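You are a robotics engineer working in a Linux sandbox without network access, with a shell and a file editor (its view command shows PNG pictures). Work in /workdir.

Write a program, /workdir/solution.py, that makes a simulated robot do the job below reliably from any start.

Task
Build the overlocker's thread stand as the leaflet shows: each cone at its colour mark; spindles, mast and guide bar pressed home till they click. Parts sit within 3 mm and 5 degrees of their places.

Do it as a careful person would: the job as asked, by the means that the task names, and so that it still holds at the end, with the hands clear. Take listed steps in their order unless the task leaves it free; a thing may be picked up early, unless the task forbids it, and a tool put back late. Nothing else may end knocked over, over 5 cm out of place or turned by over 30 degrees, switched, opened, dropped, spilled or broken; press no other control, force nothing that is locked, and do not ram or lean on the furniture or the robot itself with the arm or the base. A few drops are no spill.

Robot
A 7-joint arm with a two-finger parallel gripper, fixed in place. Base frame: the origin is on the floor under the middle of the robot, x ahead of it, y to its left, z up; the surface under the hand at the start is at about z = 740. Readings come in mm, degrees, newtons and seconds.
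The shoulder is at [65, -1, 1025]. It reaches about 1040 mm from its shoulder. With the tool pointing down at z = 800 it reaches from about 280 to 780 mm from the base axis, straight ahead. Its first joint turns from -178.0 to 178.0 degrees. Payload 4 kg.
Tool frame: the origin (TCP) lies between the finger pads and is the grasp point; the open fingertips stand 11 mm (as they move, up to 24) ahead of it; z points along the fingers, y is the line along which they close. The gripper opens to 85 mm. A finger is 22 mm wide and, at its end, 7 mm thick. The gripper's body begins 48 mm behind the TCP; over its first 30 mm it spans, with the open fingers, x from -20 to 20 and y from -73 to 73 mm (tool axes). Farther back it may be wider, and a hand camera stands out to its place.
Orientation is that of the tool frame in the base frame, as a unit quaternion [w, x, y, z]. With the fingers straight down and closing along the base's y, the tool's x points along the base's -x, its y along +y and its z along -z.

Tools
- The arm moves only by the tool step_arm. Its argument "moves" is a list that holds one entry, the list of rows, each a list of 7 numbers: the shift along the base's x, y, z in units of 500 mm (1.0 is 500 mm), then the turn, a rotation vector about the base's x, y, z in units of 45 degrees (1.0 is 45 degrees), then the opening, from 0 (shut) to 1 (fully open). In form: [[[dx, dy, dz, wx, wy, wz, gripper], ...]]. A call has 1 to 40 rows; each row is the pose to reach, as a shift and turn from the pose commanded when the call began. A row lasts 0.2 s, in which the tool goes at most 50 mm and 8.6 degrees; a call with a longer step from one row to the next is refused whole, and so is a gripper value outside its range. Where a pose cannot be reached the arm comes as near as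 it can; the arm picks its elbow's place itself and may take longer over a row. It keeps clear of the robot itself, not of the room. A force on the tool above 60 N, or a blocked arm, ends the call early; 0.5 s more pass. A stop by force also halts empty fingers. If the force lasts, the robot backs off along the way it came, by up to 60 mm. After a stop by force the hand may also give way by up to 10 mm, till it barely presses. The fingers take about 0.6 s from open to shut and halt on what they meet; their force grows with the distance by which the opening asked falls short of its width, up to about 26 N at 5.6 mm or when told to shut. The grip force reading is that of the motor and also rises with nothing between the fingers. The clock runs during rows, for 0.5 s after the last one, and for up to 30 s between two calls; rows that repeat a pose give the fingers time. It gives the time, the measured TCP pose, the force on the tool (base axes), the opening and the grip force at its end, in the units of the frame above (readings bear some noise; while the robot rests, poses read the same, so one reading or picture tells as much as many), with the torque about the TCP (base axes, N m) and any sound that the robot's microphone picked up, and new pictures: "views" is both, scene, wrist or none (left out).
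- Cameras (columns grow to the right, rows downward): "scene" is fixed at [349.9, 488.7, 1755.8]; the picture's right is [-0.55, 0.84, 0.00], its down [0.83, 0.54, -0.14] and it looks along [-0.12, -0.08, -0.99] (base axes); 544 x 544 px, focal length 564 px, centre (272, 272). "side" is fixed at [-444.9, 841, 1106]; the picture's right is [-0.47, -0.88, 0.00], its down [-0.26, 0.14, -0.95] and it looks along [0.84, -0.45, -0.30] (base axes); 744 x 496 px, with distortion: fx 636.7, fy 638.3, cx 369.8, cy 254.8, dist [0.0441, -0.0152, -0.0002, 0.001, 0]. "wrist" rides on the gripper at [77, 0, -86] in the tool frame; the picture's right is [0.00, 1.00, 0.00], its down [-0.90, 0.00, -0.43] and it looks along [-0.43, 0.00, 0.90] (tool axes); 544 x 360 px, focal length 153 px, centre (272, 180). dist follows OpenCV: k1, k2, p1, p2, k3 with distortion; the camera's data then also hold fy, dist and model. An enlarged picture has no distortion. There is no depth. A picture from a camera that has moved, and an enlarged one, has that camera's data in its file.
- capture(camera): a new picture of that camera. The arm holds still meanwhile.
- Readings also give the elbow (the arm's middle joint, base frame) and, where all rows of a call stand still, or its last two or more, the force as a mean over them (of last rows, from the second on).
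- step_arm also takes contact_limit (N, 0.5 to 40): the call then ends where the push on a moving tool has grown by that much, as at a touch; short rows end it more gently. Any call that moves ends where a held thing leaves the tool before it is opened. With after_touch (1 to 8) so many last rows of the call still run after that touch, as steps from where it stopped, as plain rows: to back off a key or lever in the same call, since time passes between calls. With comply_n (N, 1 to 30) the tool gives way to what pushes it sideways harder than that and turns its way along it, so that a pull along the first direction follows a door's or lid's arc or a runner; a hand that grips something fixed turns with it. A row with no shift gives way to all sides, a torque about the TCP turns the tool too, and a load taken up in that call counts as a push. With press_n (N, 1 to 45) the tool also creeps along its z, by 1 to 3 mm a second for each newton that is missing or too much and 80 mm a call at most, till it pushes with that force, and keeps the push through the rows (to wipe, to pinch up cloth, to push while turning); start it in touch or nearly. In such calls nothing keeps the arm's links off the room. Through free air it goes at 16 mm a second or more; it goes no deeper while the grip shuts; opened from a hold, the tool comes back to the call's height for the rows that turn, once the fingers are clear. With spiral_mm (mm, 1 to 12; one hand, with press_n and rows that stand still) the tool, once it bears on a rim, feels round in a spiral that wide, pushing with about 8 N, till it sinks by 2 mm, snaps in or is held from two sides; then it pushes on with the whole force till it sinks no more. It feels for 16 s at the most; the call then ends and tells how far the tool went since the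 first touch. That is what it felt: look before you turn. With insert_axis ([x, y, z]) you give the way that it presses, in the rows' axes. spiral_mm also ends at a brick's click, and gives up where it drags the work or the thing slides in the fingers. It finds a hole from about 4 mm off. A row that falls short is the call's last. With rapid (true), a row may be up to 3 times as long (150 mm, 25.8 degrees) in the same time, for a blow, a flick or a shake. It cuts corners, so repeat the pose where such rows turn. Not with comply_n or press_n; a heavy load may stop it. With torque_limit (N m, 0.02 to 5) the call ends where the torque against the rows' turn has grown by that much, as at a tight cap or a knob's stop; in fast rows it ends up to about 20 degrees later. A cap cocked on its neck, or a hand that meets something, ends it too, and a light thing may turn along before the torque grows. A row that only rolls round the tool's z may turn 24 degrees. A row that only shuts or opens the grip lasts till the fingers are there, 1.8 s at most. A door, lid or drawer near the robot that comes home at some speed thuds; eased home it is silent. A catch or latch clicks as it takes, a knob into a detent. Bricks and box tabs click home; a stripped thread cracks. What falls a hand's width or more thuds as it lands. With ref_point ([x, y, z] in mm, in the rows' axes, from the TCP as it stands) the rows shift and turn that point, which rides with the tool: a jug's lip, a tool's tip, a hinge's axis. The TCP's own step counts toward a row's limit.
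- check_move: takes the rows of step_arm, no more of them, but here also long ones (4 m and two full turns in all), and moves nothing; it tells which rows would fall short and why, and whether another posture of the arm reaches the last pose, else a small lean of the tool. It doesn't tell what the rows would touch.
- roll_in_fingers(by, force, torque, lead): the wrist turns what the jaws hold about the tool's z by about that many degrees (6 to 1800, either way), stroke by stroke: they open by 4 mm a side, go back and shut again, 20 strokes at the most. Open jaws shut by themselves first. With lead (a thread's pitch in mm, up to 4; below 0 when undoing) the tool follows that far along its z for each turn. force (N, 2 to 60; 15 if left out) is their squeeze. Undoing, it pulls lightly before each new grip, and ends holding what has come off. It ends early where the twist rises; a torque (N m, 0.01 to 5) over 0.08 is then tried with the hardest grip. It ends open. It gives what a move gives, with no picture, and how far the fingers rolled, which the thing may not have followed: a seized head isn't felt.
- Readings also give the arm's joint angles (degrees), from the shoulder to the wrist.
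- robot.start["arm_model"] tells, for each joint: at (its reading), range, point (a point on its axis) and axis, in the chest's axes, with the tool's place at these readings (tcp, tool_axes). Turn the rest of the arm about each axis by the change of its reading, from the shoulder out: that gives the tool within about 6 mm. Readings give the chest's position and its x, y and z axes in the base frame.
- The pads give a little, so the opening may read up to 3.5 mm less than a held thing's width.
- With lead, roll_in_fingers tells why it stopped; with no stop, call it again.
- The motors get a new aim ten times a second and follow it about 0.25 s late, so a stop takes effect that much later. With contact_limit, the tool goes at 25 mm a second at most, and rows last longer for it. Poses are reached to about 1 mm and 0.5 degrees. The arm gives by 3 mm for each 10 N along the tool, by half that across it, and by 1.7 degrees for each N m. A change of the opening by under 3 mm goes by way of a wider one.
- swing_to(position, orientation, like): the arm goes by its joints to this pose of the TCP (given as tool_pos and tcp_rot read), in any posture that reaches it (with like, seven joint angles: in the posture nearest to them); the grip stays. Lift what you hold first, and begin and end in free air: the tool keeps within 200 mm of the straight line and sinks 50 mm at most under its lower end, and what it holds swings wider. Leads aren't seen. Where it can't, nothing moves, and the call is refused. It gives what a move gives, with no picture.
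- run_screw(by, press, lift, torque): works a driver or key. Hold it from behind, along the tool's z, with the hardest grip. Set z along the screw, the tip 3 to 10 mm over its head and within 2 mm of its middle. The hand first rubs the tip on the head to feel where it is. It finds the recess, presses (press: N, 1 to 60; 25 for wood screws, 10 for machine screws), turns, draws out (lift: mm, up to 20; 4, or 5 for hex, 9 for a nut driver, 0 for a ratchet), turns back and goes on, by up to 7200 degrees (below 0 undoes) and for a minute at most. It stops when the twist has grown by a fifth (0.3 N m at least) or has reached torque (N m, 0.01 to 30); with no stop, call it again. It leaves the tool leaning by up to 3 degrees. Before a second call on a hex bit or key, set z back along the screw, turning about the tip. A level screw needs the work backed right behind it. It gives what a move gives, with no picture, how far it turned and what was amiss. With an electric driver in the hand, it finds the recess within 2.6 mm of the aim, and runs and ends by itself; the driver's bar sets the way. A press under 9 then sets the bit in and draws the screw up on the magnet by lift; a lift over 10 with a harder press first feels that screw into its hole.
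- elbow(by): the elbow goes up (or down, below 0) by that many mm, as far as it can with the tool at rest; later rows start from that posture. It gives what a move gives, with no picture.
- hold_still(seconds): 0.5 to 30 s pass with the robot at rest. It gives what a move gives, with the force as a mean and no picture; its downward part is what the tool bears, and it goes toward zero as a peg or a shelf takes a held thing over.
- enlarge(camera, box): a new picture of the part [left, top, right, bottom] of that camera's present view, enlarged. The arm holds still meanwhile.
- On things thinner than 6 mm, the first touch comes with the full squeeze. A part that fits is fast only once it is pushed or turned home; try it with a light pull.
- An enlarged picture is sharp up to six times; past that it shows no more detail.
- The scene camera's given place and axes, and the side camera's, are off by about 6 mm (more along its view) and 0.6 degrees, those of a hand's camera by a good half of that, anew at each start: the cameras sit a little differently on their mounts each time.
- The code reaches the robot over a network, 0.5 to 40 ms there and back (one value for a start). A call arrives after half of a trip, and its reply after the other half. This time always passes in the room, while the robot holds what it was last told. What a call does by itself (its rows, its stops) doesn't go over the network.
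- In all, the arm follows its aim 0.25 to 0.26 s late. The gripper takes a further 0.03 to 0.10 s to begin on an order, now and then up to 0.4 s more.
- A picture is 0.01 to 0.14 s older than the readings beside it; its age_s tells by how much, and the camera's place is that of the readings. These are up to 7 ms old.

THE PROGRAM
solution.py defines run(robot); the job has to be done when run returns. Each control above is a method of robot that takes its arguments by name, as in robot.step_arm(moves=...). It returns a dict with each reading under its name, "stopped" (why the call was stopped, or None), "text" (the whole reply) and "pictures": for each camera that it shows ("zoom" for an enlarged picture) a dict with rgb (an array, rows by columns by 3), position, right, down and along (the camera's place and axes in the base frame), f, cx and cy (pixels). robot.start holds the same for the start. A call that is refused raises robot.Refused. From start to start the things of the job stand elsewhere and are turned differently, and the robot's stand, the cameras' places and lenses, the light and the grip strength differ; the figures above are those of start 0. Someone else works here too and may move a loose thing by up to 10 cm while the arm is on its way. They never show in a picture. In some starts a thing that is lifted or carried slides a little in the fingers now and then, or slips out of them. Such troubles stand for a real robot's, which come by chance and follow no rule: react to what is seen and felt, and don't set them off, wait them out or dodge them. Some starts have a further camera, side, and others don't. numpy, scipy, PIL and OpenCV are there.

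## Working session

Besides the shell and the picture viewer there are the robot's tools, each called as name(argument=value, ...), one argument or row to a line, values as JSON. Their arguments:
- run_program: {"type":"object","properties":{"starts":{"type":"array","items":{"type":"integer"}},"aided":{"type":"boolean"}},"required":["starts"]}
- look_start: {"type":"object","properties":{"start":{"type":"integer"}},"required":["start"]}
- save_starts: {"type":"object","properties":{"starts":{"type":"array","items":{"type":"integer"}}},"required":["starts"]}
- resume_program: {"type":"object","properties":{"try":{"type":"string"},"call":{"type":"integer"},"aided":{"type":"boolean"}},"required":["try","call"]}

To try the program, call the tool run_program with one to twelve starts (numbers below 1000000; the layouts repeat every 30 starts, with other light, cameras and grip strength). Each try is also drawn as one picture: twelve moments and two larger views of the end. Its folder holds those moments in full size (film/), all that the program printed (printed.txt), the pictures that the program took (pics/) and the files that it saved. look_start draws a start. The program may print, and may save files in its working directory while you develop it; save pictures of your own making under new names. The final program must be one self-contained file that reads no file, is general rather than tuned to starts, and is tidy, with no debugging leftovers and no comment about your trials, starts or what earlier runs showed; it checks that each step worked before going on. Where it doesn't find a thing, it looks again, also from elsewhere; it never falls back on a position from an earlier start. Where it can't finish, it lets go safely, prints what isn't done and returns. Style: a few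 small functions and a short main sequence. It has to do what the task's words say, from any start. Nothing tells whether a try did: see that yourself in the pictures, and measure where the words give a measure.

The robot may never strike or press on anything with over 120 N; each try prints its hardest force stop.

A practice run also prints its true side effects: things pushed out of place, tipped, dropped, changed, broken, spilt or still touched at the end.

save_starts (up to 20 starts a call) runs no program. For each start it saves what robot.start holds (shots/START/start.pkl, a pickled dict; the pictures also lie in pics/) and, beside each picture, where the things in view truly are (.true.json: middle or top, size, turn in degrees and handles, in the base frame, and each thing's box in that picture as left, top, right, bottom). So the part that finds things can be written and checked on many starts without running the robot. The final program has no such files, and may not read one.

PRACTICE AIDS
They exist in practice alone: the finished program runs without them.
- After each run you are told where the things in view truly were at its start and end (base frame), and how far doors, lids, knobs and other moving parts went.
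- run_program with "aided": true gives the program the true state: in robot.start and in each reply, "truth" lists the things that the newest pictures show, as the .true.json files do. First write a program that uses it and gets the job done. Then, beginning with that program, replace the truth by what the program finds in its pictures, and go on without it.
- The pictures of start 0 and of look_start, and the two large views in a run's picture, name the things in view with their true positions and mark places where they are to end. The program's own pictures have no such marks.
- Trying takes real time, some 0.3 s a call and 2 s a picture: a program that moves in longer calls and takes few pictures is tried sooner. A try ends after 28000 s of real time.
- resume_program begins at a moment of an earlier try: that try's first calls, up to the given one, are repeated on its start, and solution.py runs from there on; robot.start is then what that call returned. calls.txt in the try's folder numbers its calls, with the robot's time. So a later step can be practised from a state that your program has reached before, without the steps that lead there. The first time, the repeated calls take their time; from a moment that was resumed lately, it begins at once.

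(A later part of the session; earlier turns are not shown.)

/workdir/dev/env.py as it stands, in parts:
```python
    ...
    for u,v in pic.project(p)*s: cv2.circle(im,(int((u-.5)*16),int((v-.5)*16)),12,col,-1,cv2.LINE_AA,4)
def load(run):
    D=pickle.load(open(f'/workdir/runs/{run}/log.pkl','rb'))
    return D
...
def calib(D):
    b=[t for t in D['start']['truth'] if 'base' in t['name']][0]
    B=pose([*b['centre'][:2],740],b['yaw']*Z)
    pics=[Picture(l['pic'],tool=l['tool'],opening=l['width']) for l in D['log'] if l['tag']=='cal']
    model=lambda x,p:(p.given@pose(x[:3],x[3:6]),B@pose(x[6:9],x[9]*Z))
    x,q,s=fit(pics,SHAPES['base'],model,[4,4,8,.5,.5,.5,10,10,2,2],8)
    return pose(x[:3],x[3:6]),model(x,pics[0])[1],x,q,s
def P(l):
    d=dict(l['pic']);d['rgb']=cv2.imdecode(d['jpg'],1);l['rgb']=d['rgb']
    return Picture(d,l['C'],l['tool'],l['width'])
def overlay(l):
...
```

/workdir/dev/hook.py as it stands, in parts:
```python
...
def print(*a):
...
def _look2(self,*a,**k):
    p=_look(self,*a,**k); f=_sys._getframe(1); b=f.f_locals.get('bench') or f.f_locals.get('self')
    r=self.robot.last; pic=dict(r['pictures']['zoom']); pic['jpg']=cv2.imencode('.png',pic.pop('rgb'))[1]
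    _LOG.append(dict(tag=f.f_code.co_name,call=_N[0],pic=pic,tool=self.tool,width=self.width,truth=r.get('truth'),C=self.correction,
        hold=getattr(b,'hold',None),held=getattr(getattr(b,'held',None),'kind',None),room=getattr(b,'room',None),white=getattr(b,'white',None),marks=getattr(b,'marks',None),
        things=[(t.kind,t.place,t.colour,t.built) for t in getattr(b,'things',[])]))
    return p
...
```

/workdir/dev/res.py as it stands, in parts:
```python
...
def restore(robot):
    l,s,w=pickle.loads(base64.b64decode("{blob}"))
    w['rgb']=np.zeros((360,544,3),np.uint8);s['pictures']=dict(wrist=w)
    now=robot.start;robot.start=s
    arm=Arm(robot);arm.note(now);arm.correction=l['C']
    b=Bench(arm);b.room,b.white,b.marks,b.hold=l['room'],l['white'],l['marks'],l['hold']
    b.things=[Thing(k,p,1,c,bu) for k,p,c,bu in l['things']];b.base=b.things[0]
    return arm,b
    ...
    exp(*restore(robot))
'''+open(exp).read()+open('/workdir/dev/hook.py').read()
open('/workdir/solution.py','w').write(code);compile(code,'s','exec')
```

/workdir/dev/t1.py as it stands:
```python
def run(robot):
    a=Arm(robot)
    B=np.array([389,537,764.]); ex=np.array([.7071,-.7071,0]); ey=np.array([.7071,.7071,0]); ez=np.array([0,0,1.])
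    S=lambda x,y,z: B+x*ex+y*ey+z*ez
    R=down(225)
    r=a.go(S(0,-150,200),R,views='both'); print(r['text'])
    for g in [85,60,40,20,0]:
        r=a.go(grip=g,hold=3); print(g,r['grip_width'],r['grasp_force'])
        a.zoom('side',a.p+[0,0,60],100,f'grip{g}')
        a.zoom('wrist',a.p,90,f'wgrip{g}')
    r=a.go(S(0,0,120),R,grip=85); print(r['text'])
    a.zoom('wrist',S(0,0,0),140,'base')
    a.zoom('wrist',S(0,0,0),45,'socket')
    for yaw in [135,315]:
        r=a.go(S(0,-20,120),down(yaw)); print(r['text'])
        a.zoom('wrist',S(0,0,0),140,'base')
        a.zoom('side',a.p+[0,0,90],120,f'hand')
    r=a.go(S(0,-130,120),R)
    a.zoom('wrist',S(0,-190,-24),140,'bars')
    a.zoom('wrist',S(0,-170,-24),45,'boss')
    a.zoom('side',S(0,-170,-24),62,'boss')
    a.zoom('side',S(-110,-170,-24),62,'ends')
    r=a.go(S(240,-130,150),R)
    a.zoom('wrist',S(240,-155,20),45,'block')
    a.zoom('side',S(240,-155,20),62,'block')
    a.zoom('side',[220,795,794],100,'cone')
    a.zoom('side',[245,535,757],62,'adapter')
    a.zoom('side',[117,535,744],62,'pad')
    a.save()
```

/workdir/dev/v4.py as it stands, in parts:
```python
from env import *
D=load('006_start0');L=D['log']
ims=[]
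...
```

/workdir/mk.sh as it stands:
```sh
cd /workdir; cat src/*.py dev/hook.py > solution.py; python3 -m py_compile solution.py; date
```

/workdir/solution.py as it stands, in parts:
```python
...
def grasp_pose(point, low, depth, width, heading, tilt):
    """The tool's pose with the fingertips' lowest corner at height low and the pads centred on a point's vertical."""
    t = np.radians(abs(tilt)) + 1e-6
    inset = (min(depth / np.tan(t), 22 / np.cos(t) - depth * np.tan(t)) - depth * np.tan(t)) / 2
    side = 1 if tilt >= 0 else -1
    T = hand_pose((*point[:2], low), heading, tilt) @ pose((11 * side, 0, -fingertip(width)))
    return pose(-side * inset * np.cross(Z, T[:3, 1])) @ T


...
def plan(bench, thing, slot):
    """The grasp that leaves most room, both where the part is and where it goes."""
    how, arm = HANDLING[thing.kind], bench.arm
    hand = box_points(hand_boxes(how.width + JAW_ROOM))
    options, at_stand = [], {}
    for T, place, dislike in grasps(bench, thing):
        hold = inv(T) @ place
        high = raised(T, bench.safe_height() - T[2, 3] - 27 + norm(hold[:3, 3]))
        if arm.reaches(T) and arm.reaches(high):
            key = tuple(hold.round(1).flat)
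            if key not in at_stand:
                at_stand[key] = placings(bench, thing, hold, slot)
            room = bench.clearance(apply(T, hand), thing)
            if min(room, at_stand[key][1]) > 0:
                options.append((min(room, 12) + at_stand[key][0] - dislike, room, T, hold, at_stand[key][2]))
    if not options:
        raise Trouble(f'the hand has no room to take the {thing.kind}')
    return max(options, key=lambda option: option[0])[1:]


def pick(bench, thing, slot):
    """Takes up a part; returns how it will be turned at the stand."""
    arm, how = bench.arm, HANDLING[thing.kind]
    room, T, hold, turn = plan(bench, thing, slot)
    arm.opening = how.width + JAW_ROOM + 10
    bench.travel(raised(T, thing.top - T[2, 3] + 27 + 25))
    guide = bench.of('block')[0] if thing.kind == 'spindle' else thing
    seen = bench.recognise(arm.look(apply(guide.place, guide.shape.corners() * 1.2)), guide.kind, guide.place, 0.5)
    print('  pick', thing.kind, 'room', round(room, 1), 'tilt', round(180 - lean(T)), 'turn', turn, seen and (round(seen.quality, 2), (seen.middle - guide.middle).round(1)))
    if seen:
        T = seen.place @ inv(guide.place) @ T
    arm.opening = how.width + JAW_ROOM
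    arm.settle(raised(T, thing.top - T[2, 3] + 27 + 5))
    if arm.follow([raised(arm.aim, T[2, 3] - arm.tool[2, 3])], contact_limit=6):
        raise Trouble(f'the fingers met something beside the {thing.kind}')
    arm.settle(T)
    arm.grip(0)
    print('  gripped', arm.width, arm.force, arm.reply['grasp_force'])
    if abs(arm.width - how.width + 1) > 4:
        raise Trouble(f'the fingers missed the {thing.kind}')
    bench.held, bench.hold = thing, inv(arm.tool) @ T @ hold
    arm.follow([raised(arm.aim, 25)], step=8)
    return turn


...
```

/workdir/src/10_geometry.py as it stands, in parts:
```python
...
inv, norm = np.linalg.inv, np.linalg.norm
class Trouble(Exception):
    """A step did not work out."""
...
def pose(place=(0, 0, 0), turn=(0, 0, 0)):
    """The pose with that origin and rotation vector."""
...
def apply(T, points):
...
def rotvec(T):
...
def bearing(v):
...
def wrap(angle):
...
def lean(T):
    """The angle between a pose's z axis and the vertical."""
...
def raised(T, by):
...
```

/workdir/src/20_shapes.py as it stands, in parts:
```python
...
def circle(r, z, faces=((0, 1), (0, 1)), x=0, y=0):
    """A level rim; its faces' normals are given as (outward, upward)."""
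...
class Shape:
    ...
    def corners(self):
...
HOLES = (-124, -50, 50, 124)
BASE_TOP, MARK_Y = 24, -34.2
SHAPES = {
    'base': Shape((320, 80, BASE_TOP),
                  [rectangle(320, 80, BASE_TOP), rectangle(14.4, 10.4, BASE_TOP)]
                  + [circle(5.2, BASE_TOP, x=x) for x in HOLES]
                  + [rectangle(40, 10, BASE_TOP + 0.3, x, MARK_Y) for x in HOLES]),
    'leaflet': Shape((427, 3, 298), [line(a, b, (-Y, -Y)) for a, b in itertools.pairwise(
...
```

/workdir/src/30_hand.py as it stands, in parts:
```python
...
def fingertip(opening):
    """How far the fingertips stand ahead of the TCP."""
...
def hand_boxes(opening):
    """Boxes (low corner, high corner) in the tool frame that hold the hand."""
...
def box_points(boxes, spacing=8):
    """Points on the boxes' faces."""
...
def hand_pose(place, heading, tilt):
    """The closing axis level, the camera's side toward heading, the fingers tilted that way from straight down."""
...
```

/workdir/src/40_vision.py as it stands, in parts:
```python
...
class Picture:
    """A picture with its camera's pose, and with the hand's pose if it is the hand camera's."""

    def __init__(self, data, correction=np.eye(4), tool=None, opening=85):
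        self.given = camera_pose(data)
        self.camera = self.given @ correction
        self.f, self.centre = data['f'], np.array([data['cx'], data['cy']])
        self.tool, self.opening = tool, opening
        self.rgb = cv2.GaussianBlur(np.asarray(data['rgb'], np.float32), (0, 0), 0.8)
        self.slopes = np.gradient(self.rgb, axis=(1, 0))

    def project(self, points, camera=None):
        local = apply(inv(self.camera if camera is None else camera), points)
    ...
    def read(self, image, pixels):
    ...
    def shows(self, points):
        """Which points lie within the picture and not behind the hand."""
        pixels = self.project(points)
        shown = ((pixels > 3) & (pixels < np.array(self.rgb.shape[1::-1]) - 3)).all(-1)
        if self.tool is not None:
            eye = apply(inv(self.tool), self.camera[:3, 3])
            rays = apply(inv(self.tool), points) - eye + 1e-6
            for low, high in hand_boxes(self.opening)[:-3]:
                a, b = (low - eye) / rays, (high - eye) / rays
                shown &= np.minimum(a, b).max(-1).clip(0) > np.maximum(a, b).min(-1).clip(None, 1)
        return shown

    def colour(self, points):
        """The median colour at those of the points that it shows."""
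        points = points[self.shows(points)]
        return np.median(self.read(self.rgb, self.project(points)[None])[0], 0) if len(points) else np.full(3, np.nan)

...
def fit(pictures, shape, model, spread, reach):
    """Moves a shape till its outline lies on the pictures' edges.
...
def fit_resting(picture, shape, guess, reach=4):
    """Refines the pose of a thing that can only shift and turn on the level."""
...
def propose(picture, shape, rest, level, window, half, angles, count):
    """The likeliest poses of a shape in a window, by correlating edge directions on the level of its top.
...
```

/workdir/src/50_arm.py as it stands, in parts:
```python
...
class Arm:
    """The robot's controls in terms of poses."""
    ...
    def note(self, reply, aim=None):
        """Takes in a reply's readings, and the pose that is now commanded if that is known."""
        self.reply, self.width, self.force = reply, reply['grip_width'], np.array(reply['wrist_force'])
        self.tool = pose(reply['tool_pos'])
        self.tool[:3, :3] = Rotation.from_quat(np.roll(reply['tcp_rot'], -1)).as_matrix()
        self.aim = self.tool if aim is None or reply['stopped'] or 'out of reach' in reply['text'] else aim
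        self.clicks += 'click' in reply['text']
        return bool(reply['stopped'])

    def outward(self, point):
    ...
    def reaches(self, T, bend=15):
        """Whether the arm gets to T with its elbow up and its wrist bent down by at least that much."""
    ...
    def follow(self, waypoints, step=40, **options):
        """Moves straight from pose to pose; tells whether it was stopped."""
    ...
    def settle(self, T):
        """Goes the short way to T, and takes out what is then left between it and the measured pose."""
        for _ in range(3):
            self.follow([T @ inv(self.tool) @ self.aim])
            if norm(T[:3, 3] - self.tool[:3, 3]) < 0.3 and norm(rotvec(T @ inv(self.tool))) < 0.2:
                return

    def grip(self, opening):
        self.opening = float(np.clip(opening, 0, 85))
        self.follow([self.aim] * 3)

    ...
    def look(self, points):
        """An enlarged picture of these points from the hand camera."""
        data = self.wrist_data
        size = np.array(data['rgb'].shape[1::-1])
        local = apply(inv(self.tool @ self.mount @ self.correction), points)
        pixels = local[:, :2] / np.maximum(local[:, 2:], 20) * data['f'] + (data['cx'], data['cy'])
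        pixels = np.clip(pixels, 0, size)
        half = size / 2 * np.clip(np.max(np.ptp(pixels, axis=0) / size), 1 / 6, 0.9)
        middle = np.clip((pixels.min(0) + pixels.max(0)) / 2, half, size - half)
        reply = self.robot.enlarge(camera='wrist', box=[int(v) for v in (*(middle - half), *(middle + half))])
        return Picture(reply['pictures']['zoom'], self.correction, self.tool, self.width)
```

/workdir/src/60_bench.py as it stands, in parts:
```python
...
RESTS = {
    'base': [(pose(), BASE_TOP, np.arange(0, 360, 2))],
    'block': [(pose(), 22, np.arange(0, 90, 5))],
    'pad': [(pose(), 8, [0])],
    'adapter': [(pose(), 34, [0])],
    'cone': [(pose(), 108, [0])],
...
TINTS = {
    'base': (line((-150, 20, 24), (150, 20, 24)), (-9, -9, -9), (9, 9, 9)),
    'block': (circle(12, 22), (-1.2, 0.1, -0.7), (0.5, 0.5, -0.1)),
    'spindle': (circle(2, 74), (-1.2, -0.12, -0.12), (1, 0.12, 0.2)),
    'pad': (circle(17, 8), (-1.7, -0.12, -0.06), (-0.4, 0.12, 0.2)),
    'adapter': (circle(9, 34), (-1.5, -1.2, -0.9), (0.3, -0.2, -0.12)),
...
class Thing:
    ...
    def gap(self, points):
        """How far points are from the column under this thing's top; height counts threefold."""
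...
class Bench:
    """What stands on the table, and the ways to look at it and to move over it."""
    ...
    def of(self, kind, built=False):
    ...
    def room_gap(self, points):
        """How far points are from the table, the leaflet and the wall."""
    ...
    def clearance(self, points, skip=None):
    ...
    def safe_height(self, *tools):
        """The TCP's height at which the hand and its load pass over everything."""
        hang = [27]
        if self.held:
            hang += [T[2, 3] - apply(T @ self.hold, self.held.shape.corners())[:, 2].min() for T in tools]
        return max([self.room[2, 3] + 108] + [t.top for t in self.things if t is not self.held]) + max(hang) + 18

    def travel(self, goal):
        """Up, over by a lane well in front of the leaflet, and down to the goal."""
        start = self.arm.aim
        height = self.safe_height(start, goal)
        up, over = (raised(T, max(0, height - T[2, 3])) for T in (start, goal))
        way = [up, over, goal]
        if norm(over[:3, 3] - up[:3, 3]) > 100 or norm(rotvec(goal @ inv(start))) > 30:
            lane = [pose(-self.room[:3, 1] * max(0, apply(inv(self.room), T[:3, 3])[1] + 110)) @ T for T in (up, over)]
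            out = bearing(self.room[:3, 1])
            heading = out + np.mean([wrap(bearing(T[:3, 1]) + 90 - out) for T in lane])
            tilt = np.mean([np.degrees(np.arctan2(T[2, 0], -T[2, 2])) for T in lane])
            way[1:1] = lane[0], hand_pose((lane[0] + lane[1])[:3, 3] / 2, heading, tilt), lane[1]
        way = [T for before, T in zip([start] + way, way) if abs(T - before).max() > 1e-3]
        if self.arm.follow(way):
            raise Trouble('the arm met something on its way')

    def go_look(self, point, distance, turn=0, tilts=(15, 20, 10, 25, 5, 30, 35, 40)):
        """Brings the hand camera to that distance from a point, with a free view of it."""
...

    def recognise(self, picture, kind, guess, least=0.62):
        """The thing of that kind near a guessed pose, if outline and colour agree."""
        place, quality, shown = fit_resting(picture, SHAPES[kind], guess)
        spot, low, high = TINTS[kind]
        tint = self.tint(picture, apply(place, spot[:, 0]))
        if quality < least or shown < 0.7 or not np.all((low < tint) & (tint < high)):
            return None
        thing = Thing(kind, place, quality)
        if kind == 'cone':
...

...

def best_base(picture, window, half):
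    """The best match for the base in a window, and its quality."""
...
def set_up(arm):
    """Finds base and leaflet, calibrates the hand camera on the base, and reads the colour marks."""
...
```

```bash
cd /workdir && python3 - <<'E'
p='src/40_vision.py';s=open(p).read()
s=s.replace('''    """A picture with its camera's pose, and with the hand's pose if it is the hand camera's."""

    def __init__(self, data, correction=np.eye(4), tool=None, opening=85):
''','''    """A picture with its camera's pose; screens are boxes (pose, low corner, high corner) that hide things."""

    def __init__(self, data, correction=np.eye(4), screens=()):
''')
s=s.replace("        self.tool, self.opening = tool, opening\n","        self.screens = list(screens)\n")
a=s.index('        """Which points lie within');b=s.index('    def colour')
s=s[:a]+'''        """Which points lie within the picture and behind no screen."""
        pixels = self.project(points)
        shown = ((pixels > 3) & (pixels < np.array(self.rgb.shape[1::-1]) - 3)).all(-1)
        for place, low, high in self.screens:
            eye = apply(inv(place), self.camera[:3, 3])
            rays = apply(inv(place), points) - eye + 1e-6
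            a, b = (low - eye) / rays, (high - eye) / rays
            shown &= np.minimum(a, b).max(-1).clip(0) > np.maximum(a, b).min(-1).clip(None, 1)
        return shown

'''+s[b:]
open(p,'w').write(s)

p='src/50_arm.py';s=open(p).read()
s=s.replace("self.clicks += 'click' in reply['text']","self.clicks += any(word in str(reply.get('heard')) for word in ('snap', 'click'))")
s=s.replace("self.follow([self.aim] * 3)","self.follow([self.aim])")
s=s.replace("        return Picture(reply['pictures']['zoom'], self.correction, self.tool, self.width)",
"        hand = [(self.tool, *box) for box in hand_boxes(self.width)[:-3]]\n        return Picture(reply['pictures']['zoom'], self.correction, hand)")
s=s.replace('''        for _ in range(3):
            self.follow([T @ inv(self.tool) @ self.aim])
            if norm(T[:3, 3] - self.tool[:3, 3]) < 0.3 and norm(rotvec(T @ inv(self.tool))) < 0.2:
                return
''','''        for _ in range(3):
            if self.follow([T @ inv(self.tool) @ self.aim]) or self.is_at(T, 0.4):
                return

    def is_at(self, T, within):
        return norm(T[:3, 3] - self.tool[:3, 3]) < within and norm(rotvec(T @ inv(self.tool))) < 0.7 * within
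''')
open(p,'w').write(s)

p='src/60_bench.py';s=open(p).read()
a=s.index("    def recognise(");b=s.index("def best_base")
s=s[:a]+'''    def recognise(self, picture, kind, guess, known=False):
        """The thing of that kind near a guessed pose, if outline and colour agree."""
        place, quality, shown = fit_resting(picture, SHAPES[kind], guess)
        spot, low, high = TINTS[kind]
        tint = self.tint(picture, apply(place, spot[:, 0]))
        if known:
            return Thing(kind, place, quality) if quality > 0.55 and shown > 0.35 else None
        if quality < 0.62 or shown < 0.8 or not np.all((low < tint) & (tint < high)):
            return None
        thing = Thing(kind, place, quality)
        if kind == 'cone':
            thread = self.tint(picture, apply(place, circle(16, 99)[:, 0]))
            thing.colour = int(np.argmin(norm(self.marks - thread, axis=1)))
        return thing

    def notice(self, picture, spot, half, kinds):
        """Brings what is known of these kinds round a spot up to date; what isn't seen again becomes doubtful."""
        window = pose((*spot[:2], self.room[2, 3]), rotvec(self.room))
        kept = [t for t in self.things if t.built]
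        loose = [t for t in self.things if not t.built]
        for thing in loose:
            if (thing.kind in kinds and (abs(apply(inv(window), thing.middle)[:2]) < half).all()
                    and picture.shows(apply(thing.place, thing.shape.corners())).all()):
                again = self.recognise(picture, thing.kind, thing.place, known=True)
                thing.place, thing.quality = (again.place, again.quality + 0.05) if again else (thing.place, 0)
        for kind in kinds:
            for rest, level, angles in RESTS[kind]:
                guesses = propose(picture, SHAPES[kind], rest, level, window, half, angles, 6)
                loose += filter(None, (self.recognise(picture, kind, guess) for guess in guesses))
        for thing in sorted(loose, key=lambda t: (t.quality == 0, t.kind == 'pad', t.kind == 'mast', -t.quality)):
            if self.is_possible(thing, kept):
                kept.append(thing)
        self.things = kept

    def is_possible(self, thing, others):
        """Whether a thing could be where it seems to be, beside the others."""
        core = apply(thing.place, thing.shape.corners() * (0.6, 0.6, 1))
        core = np.vstack([core, thing.middle]) * (1, 1, 0) + (self.room[2, 3] + 1) * Z
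        rivals = [t for t in others if {t.kind, thing.kind} != {'spindle', 'block'}]
        alike = sum((t.kind, t.colour) == (thing.kind, thing.colour) for t in others)
        most = 1 if thing.kind not in ('spindle', 'pad', 'adapter') else 8 if thing.quality else 4
        return alike < most and self.room_gap(core).min() > 0 and all(t.gap(core).min() > 0 for t in rivals)

    def count_spindles(self, picture, block):
        """Notes in which of the block's holes a spindle stands."""
        spot, low, high = TINTS['spindle']
        for place in (block.place @ pose((x, y, 4)) for x in (-24, 24) for y in (-24, 24)):
            if picture.shows(apply(place, spot[:, 0])).all():
                self.things = [t for t in self.things if t.kind != 'spindle' or norm((t.place - place)[:3, 3]) > 20]
                tint = self.tint(picture, apply(place, spot[:, 0]))
                if np.all((low < tint) & (tint < high)):
                    self.things.append(Thing('spindle', place))

    def scan(self, spot, turn=0):
        """Looks at the table round a spot."""
        spot = np.array([*spot[:2], self.room[2, 3]])
        self.go_look(spot, 360, turn)
        picture = self.arm.look(spot + circle(160, 0)[:, 0])
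        self.notice(picture, spot, (190, 160), ('block', 'pad', 'adapter', 'cone', 'mast', 'bar'))
        for block in self.of('block'):
            self.count_spindles(picture, block)

    def survey_spots(self):
        return apply(self.room, [(-270, -30, 0), (-270, -220, 0), (0, -230, 0), (270, -220, 0), (270, -30, 0)])

    def find(self, kind, colour):
        """The loose things of that kind and colour; looks for them till there is one."""
        def wanted():
            return [t for t in self.of(kind) if t.colour == colour]

        spots = [*(t.middle for t in wanted()), *self.survey_spots()]
        for turn, spot in itertools.product((0, 50, -50), spots):
            if any(t.quality for t in wanted()):
                return [t for t in wanted() if t.quality]
            self.scan(spot, turn)
        raise Trouble(f'no loose {kind} is to be seen')

    def check_base(self, slot):
        """Measures the base anew beside a slot; tells whether it is still about where it was."""
        picture = self.arm.look(apply(self.base.place, SHAPES['base'].corners() * (0.6, 1.1, 1) + slot * 0.6 * X))
        parts = [(t.place, t.shape) for t in self.things if t.built and t is not self.base]
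        if self.held:
            parts.append((self.arm.tool @ self.hold, self.held.shape))
        picture.screens += [(place, *shape.corners()[[0, -1]]) for place, shape in parts]
        place, quality, shown = fit_resting(picture, SHAPES['base'], self.base.place, 3)
        print('  base', apply(inv(self.base.place) @ place, slot * X)[:2] - (slot, 0), round(quality, 2), round(shown, 2))
        if quality > 0.6:
            self.move_base(place)
        return quality > 0.6

    def move_base(self, place):
        for thing in self.things:
            if thing.built and thing is not self.base:
                thing.place = place @ inv(self.base.place) @ thing.place
        self.base.place = place


'''+s[b:]
s=s.replace("max(hang) + 18","max(hang) + 30")
s=s.replace('''        if self.arm.follow(way):
            raise Trouble('the arm met something on its way')
''','''        if self.arm.follow(way) or not self.arm.is_at(goal, 6):
            raise Trouble('the arm was stopped on its way')
''')
open(p,'w').write(s)
E
cat > src/70_steps.py <<'E'
# ---------------------------------------------------------------- picking and placing

@dataclass
class Handling:
    grips: tuple        # (the fingertips' height over the part's foot, its width there), the best first
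    depth: float        # how far up the finger pads the grip's middle lies
    entry: float        # the foot's height over the table where it first meets what takes it
    seat: float         # the foot's height when the part is home
    clicks: bool = False


SPINDLE_TOP, MAST_TOP = 86, 262
HANDLING = {
    'spindle': Handling(((38, 10), (48, 10)), 15, BASE_TOP, 12, clicks=True),
    'pad': Handling(((1.5, 54),), 6.5, SPINDLE_TOP, BASE_TOP),
    'adapter': Handling(((2, 38),), 11, SPINDLE_TOP, BASE_TOP + 8),
    'cone': Handling(((58, 44), (68, 43), (78, 41)), 8, SPINDLE_TOP, BASE_TOP + 8),
    'mast': Handling(((175, 14),), 5, BASE_TOP, 12, clicks=True),
    'bar': Handling(((11.3, 32),), 7, MAST_TOP, MAST_TOP - 10, clicks=True),
}
NUDGES = ((0, 0), (0, 0), (0, 1.3), (0, -1.3), (1.3, 0), (-1.3, 0), (0, 2.6), (0, -2.6))


@dataclass
class Grasp:
    thing: Thing
    tool: np.ndarray    # the tool's pose
    hold: np.ndarray    # the part's pose in the tool frame
    width: float
    play: float         # by how much the open fingers are wider than the part
    dislike: float


def grasp_pose(point, low, depth, width, heading, tilt):
    """The tool's pose with the fingertips' lowest corner at height low and the pads centred on a point's vertical."""
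    t = np.radians(abs(tilt)) + 1e-6
    inset = (min(depth / np.tan(t), 22 / np.cos(t) - depth * np.tan(t)) - depth * np.tan(t)) / 2
    side = 1 if tilt >= 0 else -1
    T = hand_pose((*point[:2], low), heading, tilt) @ pose((11 * side, 0, -fingertip(width)))
    return pose(-side * inset * np.cross(Z, T[:3, 1])) @ T


def grasps(bench, thing):
    """The ways to take a thing."""
    how, place = HANDLING[thing.kind], thing.place
    out = bench.arm.outward(thing.middle)
    for (rank, (height, width)), play in itertools.product(enumerate(how.grips), (14, 7)):
        dislike = 3 * rank + 14 - play
        if lean(place) < 45:
            headings = out + np.arange(-105, 106, 15)
            if thing.kind == 'bar':
                headings = bearing(place[:3, 1]) + np.array([0, 180])
            for heading, tilt in itertools.product(headings, (10, 15, 20, 25, 30, 35, 40)):
                T = grasp_pose(thing.middle, place[2, 3] + height, how.depth, width, heading, tilt)
                yield Grasp(thing, T, inv(T) @ pose(place[:3, 3], (heading - 90) * Z), width, play,
                            dislike + 0.15 * abs(tilt - 15) + 0.03 * abs(wrap(heading - out)))
        else:
            for end in (place, place @ pose(thing.shape.size[2] * Z, 180 * Y)):
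                T = grasp_pose(apply(end, height * Z), bench.room[2, 3] + 1.5, 5, width, bearing(end[:3, 2]), -30)
                yield Grasp(thing, T, inv(T) @ end @ pose(turn=180 * Z * (end[2, 1] > 0)), width, play, dislike)


def overhead(bench, T, hold):
    """About where the tool will be when it carries a part over everything, above T."""
    return raised(T, max(40, bench.safe_height() - T[2, 3] - 27 + norm(hold[:3, 3])))


def best_placing(bench, thing, hold, width, slot):
    """(merit, the hand's clearance, the part's turn) for the best way to bring a held part home."""
    hand, options = box_points(hand_boxes(width + 7)), []
    for turn in np.arange(-90, 91, 15) if thing.shape.round else [0]:
        T = bench.base.place @ pose((slot, 0, HANDLING[thing.kind].seat), turn * Z) @ inv(hold)
        bend = 15 if lean(T) > 130 else -60
        high = raised(T, 40) if thing.kind == 'bar' else overhead(bench, T, hold)
        if bench.arm.reaches(T, bend) and bench.arm.reaches(high, bend):
            room = bench.clearance(apply(T, hand), thing)
            options.append((min(room, 10) - 0.02 * abs(turn), room, turn))
    return max(options, default=(-99, -99, 0))


def grasp_room(bench, grasp):
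    return bench.clearance(apply(grasp.tool, box_points(hand_boxes(grasp.width + grasp.play))), grasp.thing)


def plan(bench, things, slot):
    """The grasp that leaves most room, both where the part is and where it goes."""
    best, merit, placings = None, -np.inf, {}
    for grasp in sorted((g for thing in things for g in grasps(bench, thing)), key=lambda g: g.dislike):
        if 20 - grasp.dislike <= merit:
            break
        if bench.arm.reaches(grasp.tool) and bench.arm.reaches(overhead(bench, grasp.tool, grasp.hold)):
            key = tuple(grasp.hold.round(1).flat)
            if key not in placings:
                placings[key] = best_placing(bench, grasp.thing, grasp.hold, grasp.width, slot)
            room = grasp_room(bench, grasp) if placings[key][1] > 0 else 0
            if room > 0 and min(room, 10) + placings[key][0] - grasp.dislike > merit:
                best, merit = grasp, min(room, 10) + placings[key][0] - grasp.dislike
    if best is None:
        raise Trouble(f'the hand has no room to take the {things[0].kind}')
    return best


def aim_at(bench, grasp):
    """From just above a part, looks whether it is still there and still free; corrects the grasp."""
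    thing = grasp.thing
    holder = [t for t in bench.of('block') if t.gap(thing.place[None, :3, 3])[0] < 0]
    guide = holder[0] if holder else thing
    around = guide.middle * (1, 1, 0) + circle(85, bench.room[2, 3])[:, 0]
    picture = bench.arm.look(np.vstack([around, apply(guide.place, guide.shape.corners() * 1.1)]))
    seen = bench.recognise(picture, guide.kind, guide.place, known=True)
    print('  aim', thing.kind, 'tilt', round(180 - lean(grasp.tool)), 'w', grasp.width, grasp.play, 'dislike', round(grasp.dislike, 1), seen and (round(seen.quality, 2), seen.middle - guide.middle))
    if not seen:
        thing.quality = 0
        raise Trouble(f'the {thing.kind} is no longer where it was')
    change = seen.place @ inv(guide.place)
    thing.place, grasp.tool = change @ thing.place, change @ grasp.tool
    guide.place = seen.place
    bench.notice(picture, thing.middle, (80, 80), ('pad', 'adapter', 'cone'))
    if grasp_room(bench, grasp) < -1:
        raise Trouble(f'something is in the way beside the {thing.kind}')


def pick(bench, grasp):
    """Takes up a part."""
    arm, thing = bench.arm, grasp.thing
    over = thing.top - grasp.tool[2, 3] + 32
    arm.opening = grasp.width + grasp.play + 10
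    bench.travel(raised(grasp.tool, over + 25))
    aim_at(bench, grasp)
    arm.opening = grasp.width + grasp.play
    arm.settle(raised(grasp.tool, over))
    if arm.follow([raised(arm.aim, grasp.tool[2, 3] - arm.tool[2, 3])], contact_limit=5):
        thing.quality = 0
        raise Trouble(f'the fingers met something beside the {thing.kind}')
    arm.settle(grasp.tool)
    arm.grip(0)
    print('  gripped', arm.width, arm.force, arm.reply['grasp_force'], 'room', grasp_room(bench, grasp))
    bench.held, bench.hold, bench.held_width = thing, inv(arm.tool) @ grasp.tool @ grasp.hold, grasp.width
    bench.things = [t for t in bench.things if t is not thing]
    check_grip(bench)
    arm.follow([raised(arm.aim, 25)], step=8)
    check_grip(bench)


def check_grip(bench):
    if not -5.5 < bench.arm.width - bench.held_width < 3.5:
        raise Trouble(f'the {bench.held.kind} is not firmly in the fingers')


def measure_hold(bench):
    """Looks how the part sits in the fingers; if it isn't as it was, tries the ways it can have slid."""
    arm, shape = bench.arm, bench.held.shape
    check_grip(bench)
    picture = arm.look(apply(arm.tool @ bench.hold, (shape.corners() - shape.size[2] / 2 * Z) * 1.1
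                             + np.sign(shape.corners() - 1e-3 * Z) * 6 + shape.size[2] / 2 * Z))

    def attempt(dx, dz, pitch):
        hold = pose((dx, 0, dz + 10), pitch * Y) @ pose(-10 * Z) @ bench.hold
        x, quality, shown = fit([picture], shape, lambda x, p: (p.camera, arm.tool @ pose(x[:3], x[3:]) @ hold),
                                (2, 1, 2, 0.5, 1.5, 0.5), 3)
        return quality * min(1, shown / 0.6) - 0.004 * norm([dx, dz, pitch]), pose(x[:3], x[3:]) @ hold

    quality, hold = attempt(0, 0, 0)
    first = quality
    if quality < 0.88:
        starts = itertools.product((-8, -4, 0, 4, 8), (-8, -4, 0, 4, 8, 14), (-10, -4, 0, 4, 10))
        quality, hold = max((attempt(*start) for start in starts), key=lambda a: a[0])
    E = hold @ inv(bench.hold)
    print('  hold', E[:3, 3], rotvec(E), round(first, 2), round(quality, 2), arm.width)
    if quality < 0.6:
        raise Trouble(f'it is not clear how the {bench.held.kind} sits in the fingers')
    bench.hold = hold


def foot_height(bench):
    return (inv(bench.base.place) @ bench.arm.tool @ bench.hold)[2, 3]


def insert(bench, slot):
    """Lowers the held part into its place, feeling for the way in; tells whether it clicked."""
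    arm, thing = bench.arm, bench.held
    how, clicks = HANDLING[thing.kind], arm.clicks
    turn = best_placing(bench, thing, bench.hold, bench.held_width, slot)[2]

    def at(height, x=0, y=0):
        return bench.base.place @ pose((slot + x, y, height), turn * Z) @ inv(bench.hold)

    plain = {'spindle': (np.sign(slot) * 87 - slot, 0), 'mast': (0, -20)}.get(thing.kind, (0, 0))
    bench.travel(at(how.entry + 30, *plain))
    heights = np.r_[how.entry + 3:how.entry - 5:-1.3, how.entry - 5:how.seat + 3:-5, how.seat + 3:how.seat - 9:-1.3]
    for nudge in NUDGES:
        measure_hold(bench)
        arm.follow([at(how.entry + 30), at(how.entry + 10)])
        if not bench.check_base(slot):
            raise Trouble('the base is no longer where it was')
        arm.settle(at(how.entry + 4, *nudge))
        arm.follow([raised(arm.aim, height - how.entry - 4) for height in heights], contact_limit=4)
        print('  down', nudge, turn, (inv(bench.base.place) @ arm.tool @ bench.hold)[:3, 3], arm.force, arm.clicks - clicks)
        check_grip(bench)
        if arm.clicks > clicks or foot_height(bench) < how.entry - 6:
            break
        arm.follow([raised(arm.aim, 10), at(how.entry + 30), at(how.entry + 30, *plain)])
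    else:
        raise Trouble(f'the {thing.kind} does not go in')
    for limit in (6, 9, 12, 16):
        if how.clicks and arm.clicks == clicks:
            arm.follow([raised(arm.aim, -16)], step=1, contact_limit=limit)
            print('  press', limit, (inv(bench.base.place) @ arm.tool @ bench.hold)[:3, 3], arm.force, arm.clicks - clicks)
    thing.place = bench.base.place @ pose((slot, 0, how.seat))
    return arm.clicks > clicks


def let_go(bench):
    """Opens the fingers a little and lifts them clear of the part."""
    arm, thing = bench.arm, bench.held
    arm.grip(arm.width + 8)
    bench.things.append(thing)
    bench.held = None
    arm.follow([raised(arm.aim, thing.top + 45 - arm.tool[2, 3])], step=15)


def press_home(bench, thing):
    """Presses on a part's top with the shut fingers; tells whether it clicked."""
    arm, clicks = bench.arm, bench.arm.clicks
    top, out = apply(thing.place, thing.shape.size[2] * Z), bearing(bench.base.place[:3, 1])
    poses = [hand_pose(top + 10 * Z, out, tilt) @ pose(-fingertip(0) * Z) for tilt in (0, 5, 10, 15, 20)]
    arm.opening = 0
    T = next((T for T in poses if arm.reaches(raised(T, 30))), poses[-1])
    bench.travel(T)
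    arm.follow([raised(arm.aim, -40)], step=2, contact_limit=30)
    print('  pressed', apply(inv(thing.place), apply(arm.tool, 24 * Z)), arm.force, arm.clicks - clicks)
    arm.follow([raised(T, 20)])
    return arm.clicks > clicks


def check_seat(bench, thing):
    """Looks whether a part sits where it should."""
    picture = bench.arm.look(apply(thing.place, thing.shape.corners() * 1.15))
    x, quality, shown = fit([picture], thing.shape, lambda x, p: (p.camera, thing.place @ pose(x[:3], x[3:])),
                            (2, 2, 3, 1, 1, 0.01), 3)
    print('  seat', x, round(quality, 2), round(shown, 2))


def build_in(bench, kind, slot, colour):
    pick(bench, plan(bench, bench.find(kind, colour), slot))
    thing = bench.held
    clicked = insert(bench, slot)
    let_go(bench)
    thing.built = True
    if HANDLING[kind].clicks and not clicked:
        press_home(bench, thing)
    check_seat(bench, thing)


def recover(bench):
    """Gets the hand empty and clear after a mishap."""
    arm, thing = bench.arm, bench.held
    print('  recover', arm.width, apply(inv(bench.base.place), arm.tool[:3, 3]), arm.reply['stopped'])
    if thing:
        arm.look(apply(arm.tool, circle(60, 30)[:, 0]))
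        arm.follow([arm.aim] * 3)
        if arm.width > 4:
            raise RuntimeError('still holding')
        thing.place, thing.quality, bench.held = pose((*arm.tool[:2, 3], bench.room[2, 3])), 0, None
        bench.things.append(thing)
    arm.follow([raised(arm.aim, max(0, bench.safe_height() - arm.aim[2, 3]))], step=15)
    arm.grip(85)


E
cat > src/90_main.py <<'E'
def run(robot):
    arm = Arm(robot)
    bench = set_up(arm)
    print((inv(bench.base.place) @ bench.room)[:3, 3].round(1), bench.base.place[:3, 3].round(2))
    for spot in bench.survey_spots():
        bench.scan(spot)
    build(bench)


def build(bench):
    steps = [(kind, slot, k if kind == 'cone' else None) for kind in ('spindle', 'pad', 'adapter', 'cone')
             for k, slot in enumerate(HOLES)] + [('mast', 0, None), ('bar', 0, None)]
    for step in steps[sum(t.built for t in bench.things) - 1:]:
        for attempt in range(4):
            print('STEP', step, ' '.join(f'{t.kind[:2]}{t.colour if t.colour is not None else ""}{"" if t.quality else "?"}' for t in sorted(bench.things, key=lambda t: t.kind) if not t.built))
            try:
                build_in(bench, *step)
                break
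            except Trouble as trouble:
                print('TROUBLE', trouble)
                recover(bench)
        else:
            return
    bench.go_look(bench.base.middle - 100 * bench.base.place[:3, 1], 450)
    print('DONE')


E
python3 - <<'E'
p='/workdir/dev/env.py';s=open(p).read()
s=s.replace("return Picture(d,l['C'],l['tool'],l['width'])","return Picture(d,l['C'],hand(l))")
s=s.replace("Picture(l['pic'],tool=l['tool'],opening=l['width'])","Picture(l['pic'],screens=hand(l))")
s=s.replace("def load(run)","def hand(l): return [(l['tool'],*b) for b in hand_boxes(l['width'])[:-3]]\ndef load(run)")
s+='''
def bench_of(l):
    b=Bench(None);b.room,b.white,b.marks,b.hold=l['room'],l['white'],l['marks'],l['hold']
    b.things=[Thing(t[0],t[1],t[4] if len(t)>4 else 1,t[2],t[3]) for t in l['things']];b.base=b.things[0];return b
'''
open(p,'w').write(s)
p='/workdir/dev/hook.py';s=open(p).read()
s=s.replace("(t.kind,t.place,t.colour,t.built) for t","(t.kind,t.place,t.colour,t.built,t.quality) for t")
open(p,'w').write(s)
p='/workdir/dev/res.py';s=open(p).read()
s=s.replace("b.things=[Thing(k,p,1,c,bu) for k,p,c,bu in l['things']]","b.things=[Thing(t[0],t[1],t[4] if len(t)>4 else 1,t[2],t[3]) for t in l['things']]")
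open(p,'w').write(s)
E
cd dev && cat > v5.py <<'E'
from env import *
D=load('006_start0');L=D['log']
b=bench_of(L[5])
for l,spot in zip(L[5:10],b.survey_spots()):
    t=time.time();p=P(l);b.notice(p,spot,(190,160),('block','pad','adapter','cone','mast','bar'))
    for k in b.of('block'): b.count_spindles(p,k)
    print(round(time.time()-t,1),[(t.kind,t.colour,round(t.quality,2)) for t in b.things if t.kind in('mast','bar')],len(b.things))
for t in b.things: print(t.kind,t.colour,round(t.quality,2),apply(inv(b.base.place),t.middle))
for i in (12,15,18,21):
    l=L[i];p=P(l);sh=SHAPES['spindle']
    x,q,s=fit([p],sh,lambda x,p:(p.camera,l['tool']@pose(x[:3],x[3:])@l['hold']),(2, 1, 2, 0.5, 1.5, 0.5),3);print(x,q,s)
class A(Arm):
    def __init__(s): pass
class R: start=D['start']
b.arm=Arm(R)
for kind,col in [('spindle',None),('pad',None),('adapter',None),('cone',0),('cone',1),('mast',None),('bar',None)]:
    t=time.time();g=plan(b,b.find(kind,col),-124 if kind not in('mast','bar') else 0);print(kind,g.width,g.play,round(g.dislike,1),180-lean(g.tool),grasp_room(b,g),round(time.time()-t,1))
E
python3 v5.py
```

```text
3.6 [] 4
4.3 [] 8
3.6 [('bar', None, np.float64(0.91)), ('mast', None, np.float64(0.78))] 12
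3.2 [('bar', None, np.float64(0.91)), ('mast', None, np.float64(0.78))] 19
3.4 [('bar', None, np.float64(0.91)), ('mast', None, np.float64(0.78))] 20
base None 1 [ 0.  0. 12.]
adapter None 1.03 [ -98.64 -103.95   17.  ]
adapter None 1.01 [117.16 -81.09  17.  ]
adapter None 1.0 [-30.7  -90.62  17.  ]
spindle None 1 [ 217.2  -177.06   41.  ]
spindle None 1 [ 217.08 -129.06   41.  ]
spindle None 1 [ 265.2  -176.94   41.  ]
spindle None 1 [ 265.08 -128.94   41.  ]
cone 3 1.0 [264.12  41.94  54.  ]
cone 0 0.99 [284.82 -57.    54.  ]
cone 2 0.96 [-234.86  -15.61   54.  ]
adapter None 0.93 [ 284.16 -229.84   17.  ]
bar None 0.91 [  27.1  -163.02   10.  ]
cone 1 0.89 [-302.08   60.36   54.  ]
block None 0.83 [ 241.14 -153.     11.  ]
mast None 0.78 [  29.65 -208.79    5.  ]
pad None 1.01 [-188.75 -194.15    4.  ]
pad None 0.95 [-308.53  -28.42    4.  ]
pad None 0.89 [-197.98  -98.31    4.  ]
pad None 0.88 [-278.46 -172.86    4.  ]
[-1.21 -1.49  0.51 -0.61  1.15 -0.12] 0.8412698412698413 0.8076923076923077
[-0.78 -0.5   1.94 -0.29  0.22 -0.09] 0.7846153846153846 0.8333333333333334
[-0.61 -0.35  0.58 -0.51  0.78 -0.14] 0.7727272727272727 0.8461538461538461
[-0.35 -1.09  1.   -0.41  1.35 -0.12] 0.9 0.7692307692307693
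spindle 10 14 0.0 15.000000000000028 11.99023395984807 0.6
pad 54 14 0.0 15.0 15.909998823039587 0.2
adapter 38 14 0.0 15.0 12.592443764423138 0.3
cone 44 14 0.0 15.0 49.25720711516009 0.2
cone 44 14 1.5 24.99999999999997 25.53410381712839 0.2
mast 14 14 0 30.0 6.374380200016844 0.0
bar 32 14 1.1 9.999999999999972 26.469938685626957 0.0
```

```bash
cd /workdir && sh mk.sh
```

```text
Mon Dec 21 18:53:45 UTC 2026
```

run_program(
  starts=[1,2],
  aided=true,
)

```text
start 1: the program ran to its end; ended at 526 s after 334 calls; force stops 0; side effects: none; picture: runs/009_start1/film.png
truly, at the start (base frame, mm): thread stand base middle [397.0, 618.0, 752.0], turned -45.0 degrees; felt pad middle [48.0, 710.0, 744.0], turned 84.0 degrees; cone adapter middle [228.0, 651.0, 757.0], turned -151.0 degrees; yellow thread cone middle [505.0, 408.0, 794.0], turned 160.0 degrees; felt pad middle [117.0, 630.0, 744.0], turned -10.0 degrees; cone adapter middle [284.0, 605.0, 757.0], turned 121.0 degrees; red thread cone middle [170.0, 809.0, 794.0], turned -107.0 degrees; felt pad middle [117.0, 753.0, 744.0], turned 135.0 degrees; cone adapter middle [326.0, 552.0, 757.0], turned 161.0 degrees; black thread cone middle [225.0, 741.0, 794.0], turned 134.0 degrees; felt pad middle [171.0, 693.0, 744.0], turned 122.0 degrees; cone adapter middle [436.0, 462.0, 757.0], turned -81.0 degrees; white thread cone middle [572.0, 477.0, 794.0], turned 46.0 degrees; spindle middle [415.0, 329.0, 781.0], turned 135.0 degrees; spindle middle [449.0, 363.0, 781.0], turned 135.0 degrees; spindle middle [449.0, 295.0, 781.0], turned 135.0 degrees
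truly, at the end (base frame, mm): thread stand base middle [398.0, 618.0, 752.0], turned -45.0 degrees; felt pad middle [363.0, 653.0, 768.0], turned 83.0 degrees; cone adapter middle [363.0, 654.0, 789.0], turned 179.0 degrees; yellow thread cone middle [505.0, 408.0, 794.0], turned 160.0 degrees; felt pad middle [311.0, 706.0, 768.0], turned -5.0 degrees; cone adapter middle [279.0, 604.0, 757.0], turned 118.0 degrees; red thread cone middle [170.0, 809.0, 794.0], turned -107.0 degrees; felt pad middle [432.0, 583.0, 768.0], turned 78.0 degrees; cone adapter middle [311.0, 706.0, 789.0], turned 156.0 degrees; black thread cone middle [225.0, 741.0, 794.0], turned 134.0 degrees; felt pad middle [485.0, 530.0, 768.0], turned 87.0 degrees; cone adapter middle [432.0, 583.0, 789.0], turned -59.0 degrees; white thread cone middle [572.0, 477.0, 794.0], turned 46.0 degrees; spindle middle [310.0, 707.0, 789.0], turned 138.0 degrees; spindle middle [301.0, 621.0, 745.0], turned 12.0 degrees; spindle middle [433.0, 583.0, 789.0], turned 143.0 degrees

start 2: the program ran to its end; ended at 309 s after 202 calls; force stops 0; side effects: none; picture: runs/009_start2/film.png
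truly, at the start (base frame, mm): thread stand base middle [716.0, 153.0, 752.0], turned -94.0 degrees; felt pad middle [517.0, 464.0, 744.0], turned 99.0 degrees; cone adapter middle [629.0, 312.0, 757.0], turned 79.0 degrees; yellow thread cone middle [677.0, -138.0, 794.0], turned 101.0 degrees; felt pad middle [819.0, 432.0, 744.0], turned -160.0 degrees; cone adapter middle [611.0, 217.0, 757.0], turned 75.0 degrees; red thread cone middle [704.0, 455.0, 794.0], turned 123.0 degrees; felt pad middle [596.0, 404.0, 744.0], turned 89.0 degrees; cone adapter middle [630.0, -51.0, 757.0], turned -65.0 degrees; black thread cone middle [676.0, 376.0, 794.0], turned 90.0 degrees; felt pad middle [505.0, 373.0, 744.0], turned 16.0 degrees; cone adapter middle [596.0, 130.0, 757.0], turned -82.0 degrees; white thread cone middle [747.0, -84.0, 794.0], turned 91.0 degrees; spindle middle [526.0, -61.0, 781.0], turned 90.0 degrees; spindle middle [574.0, -61.0, 781.0], turned 90.0 degrees; spindle middle [526.0, -109.0, 781.0], turned 90.0 degrees
truly, at the end (base frame, mm): thread stand base middle [716.0, 153.0, 752.0], turned -94.0 degrees; felt pad middle [720.0, 203.0, 768.0], turned 80.0 degrees; cone adapter middle [629.0, 312.0, 757.0], turned 79.0 degrees; yellow thread cone middle [677.0, -138.0, 794.0], turned 101.0 degrees; felt pad middle [819.0, 432.0, 744.0], turned -160.0 degrees; cone adapter middle [611.0, 217.0, 757.0], turned 75.0 degrees; red thread cone middle [704.0, 455.0, 794.0], turned 123.0 degrees; felt pad middle [714.0, 103.0, 768.0], turned 34.0 degrees; cone adapter middle [630.0, -51.0, 757.0], turned -65.0 degrees; black thread cone middle [676.0, 376.0, 794.0], turned 90.0 degrees; felt pad middle [725.0, 277.0, 768.0], turned -44.0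 degrees; cone adapter middle [596.0, 130.0, 757.0], turned -82.0 degrees; white thread cone middle [747.0, -84.0, 794.0], turned 91.0 degrees; spindle middle [725.0, 276.0, 789.0], turned 94.0 degrees; spindle middle [720.0, 203.0, 789.0], turned 93.0 degrees; spindle middle [713.0, 103.0, 789.0], turned 100.0 degrees
```

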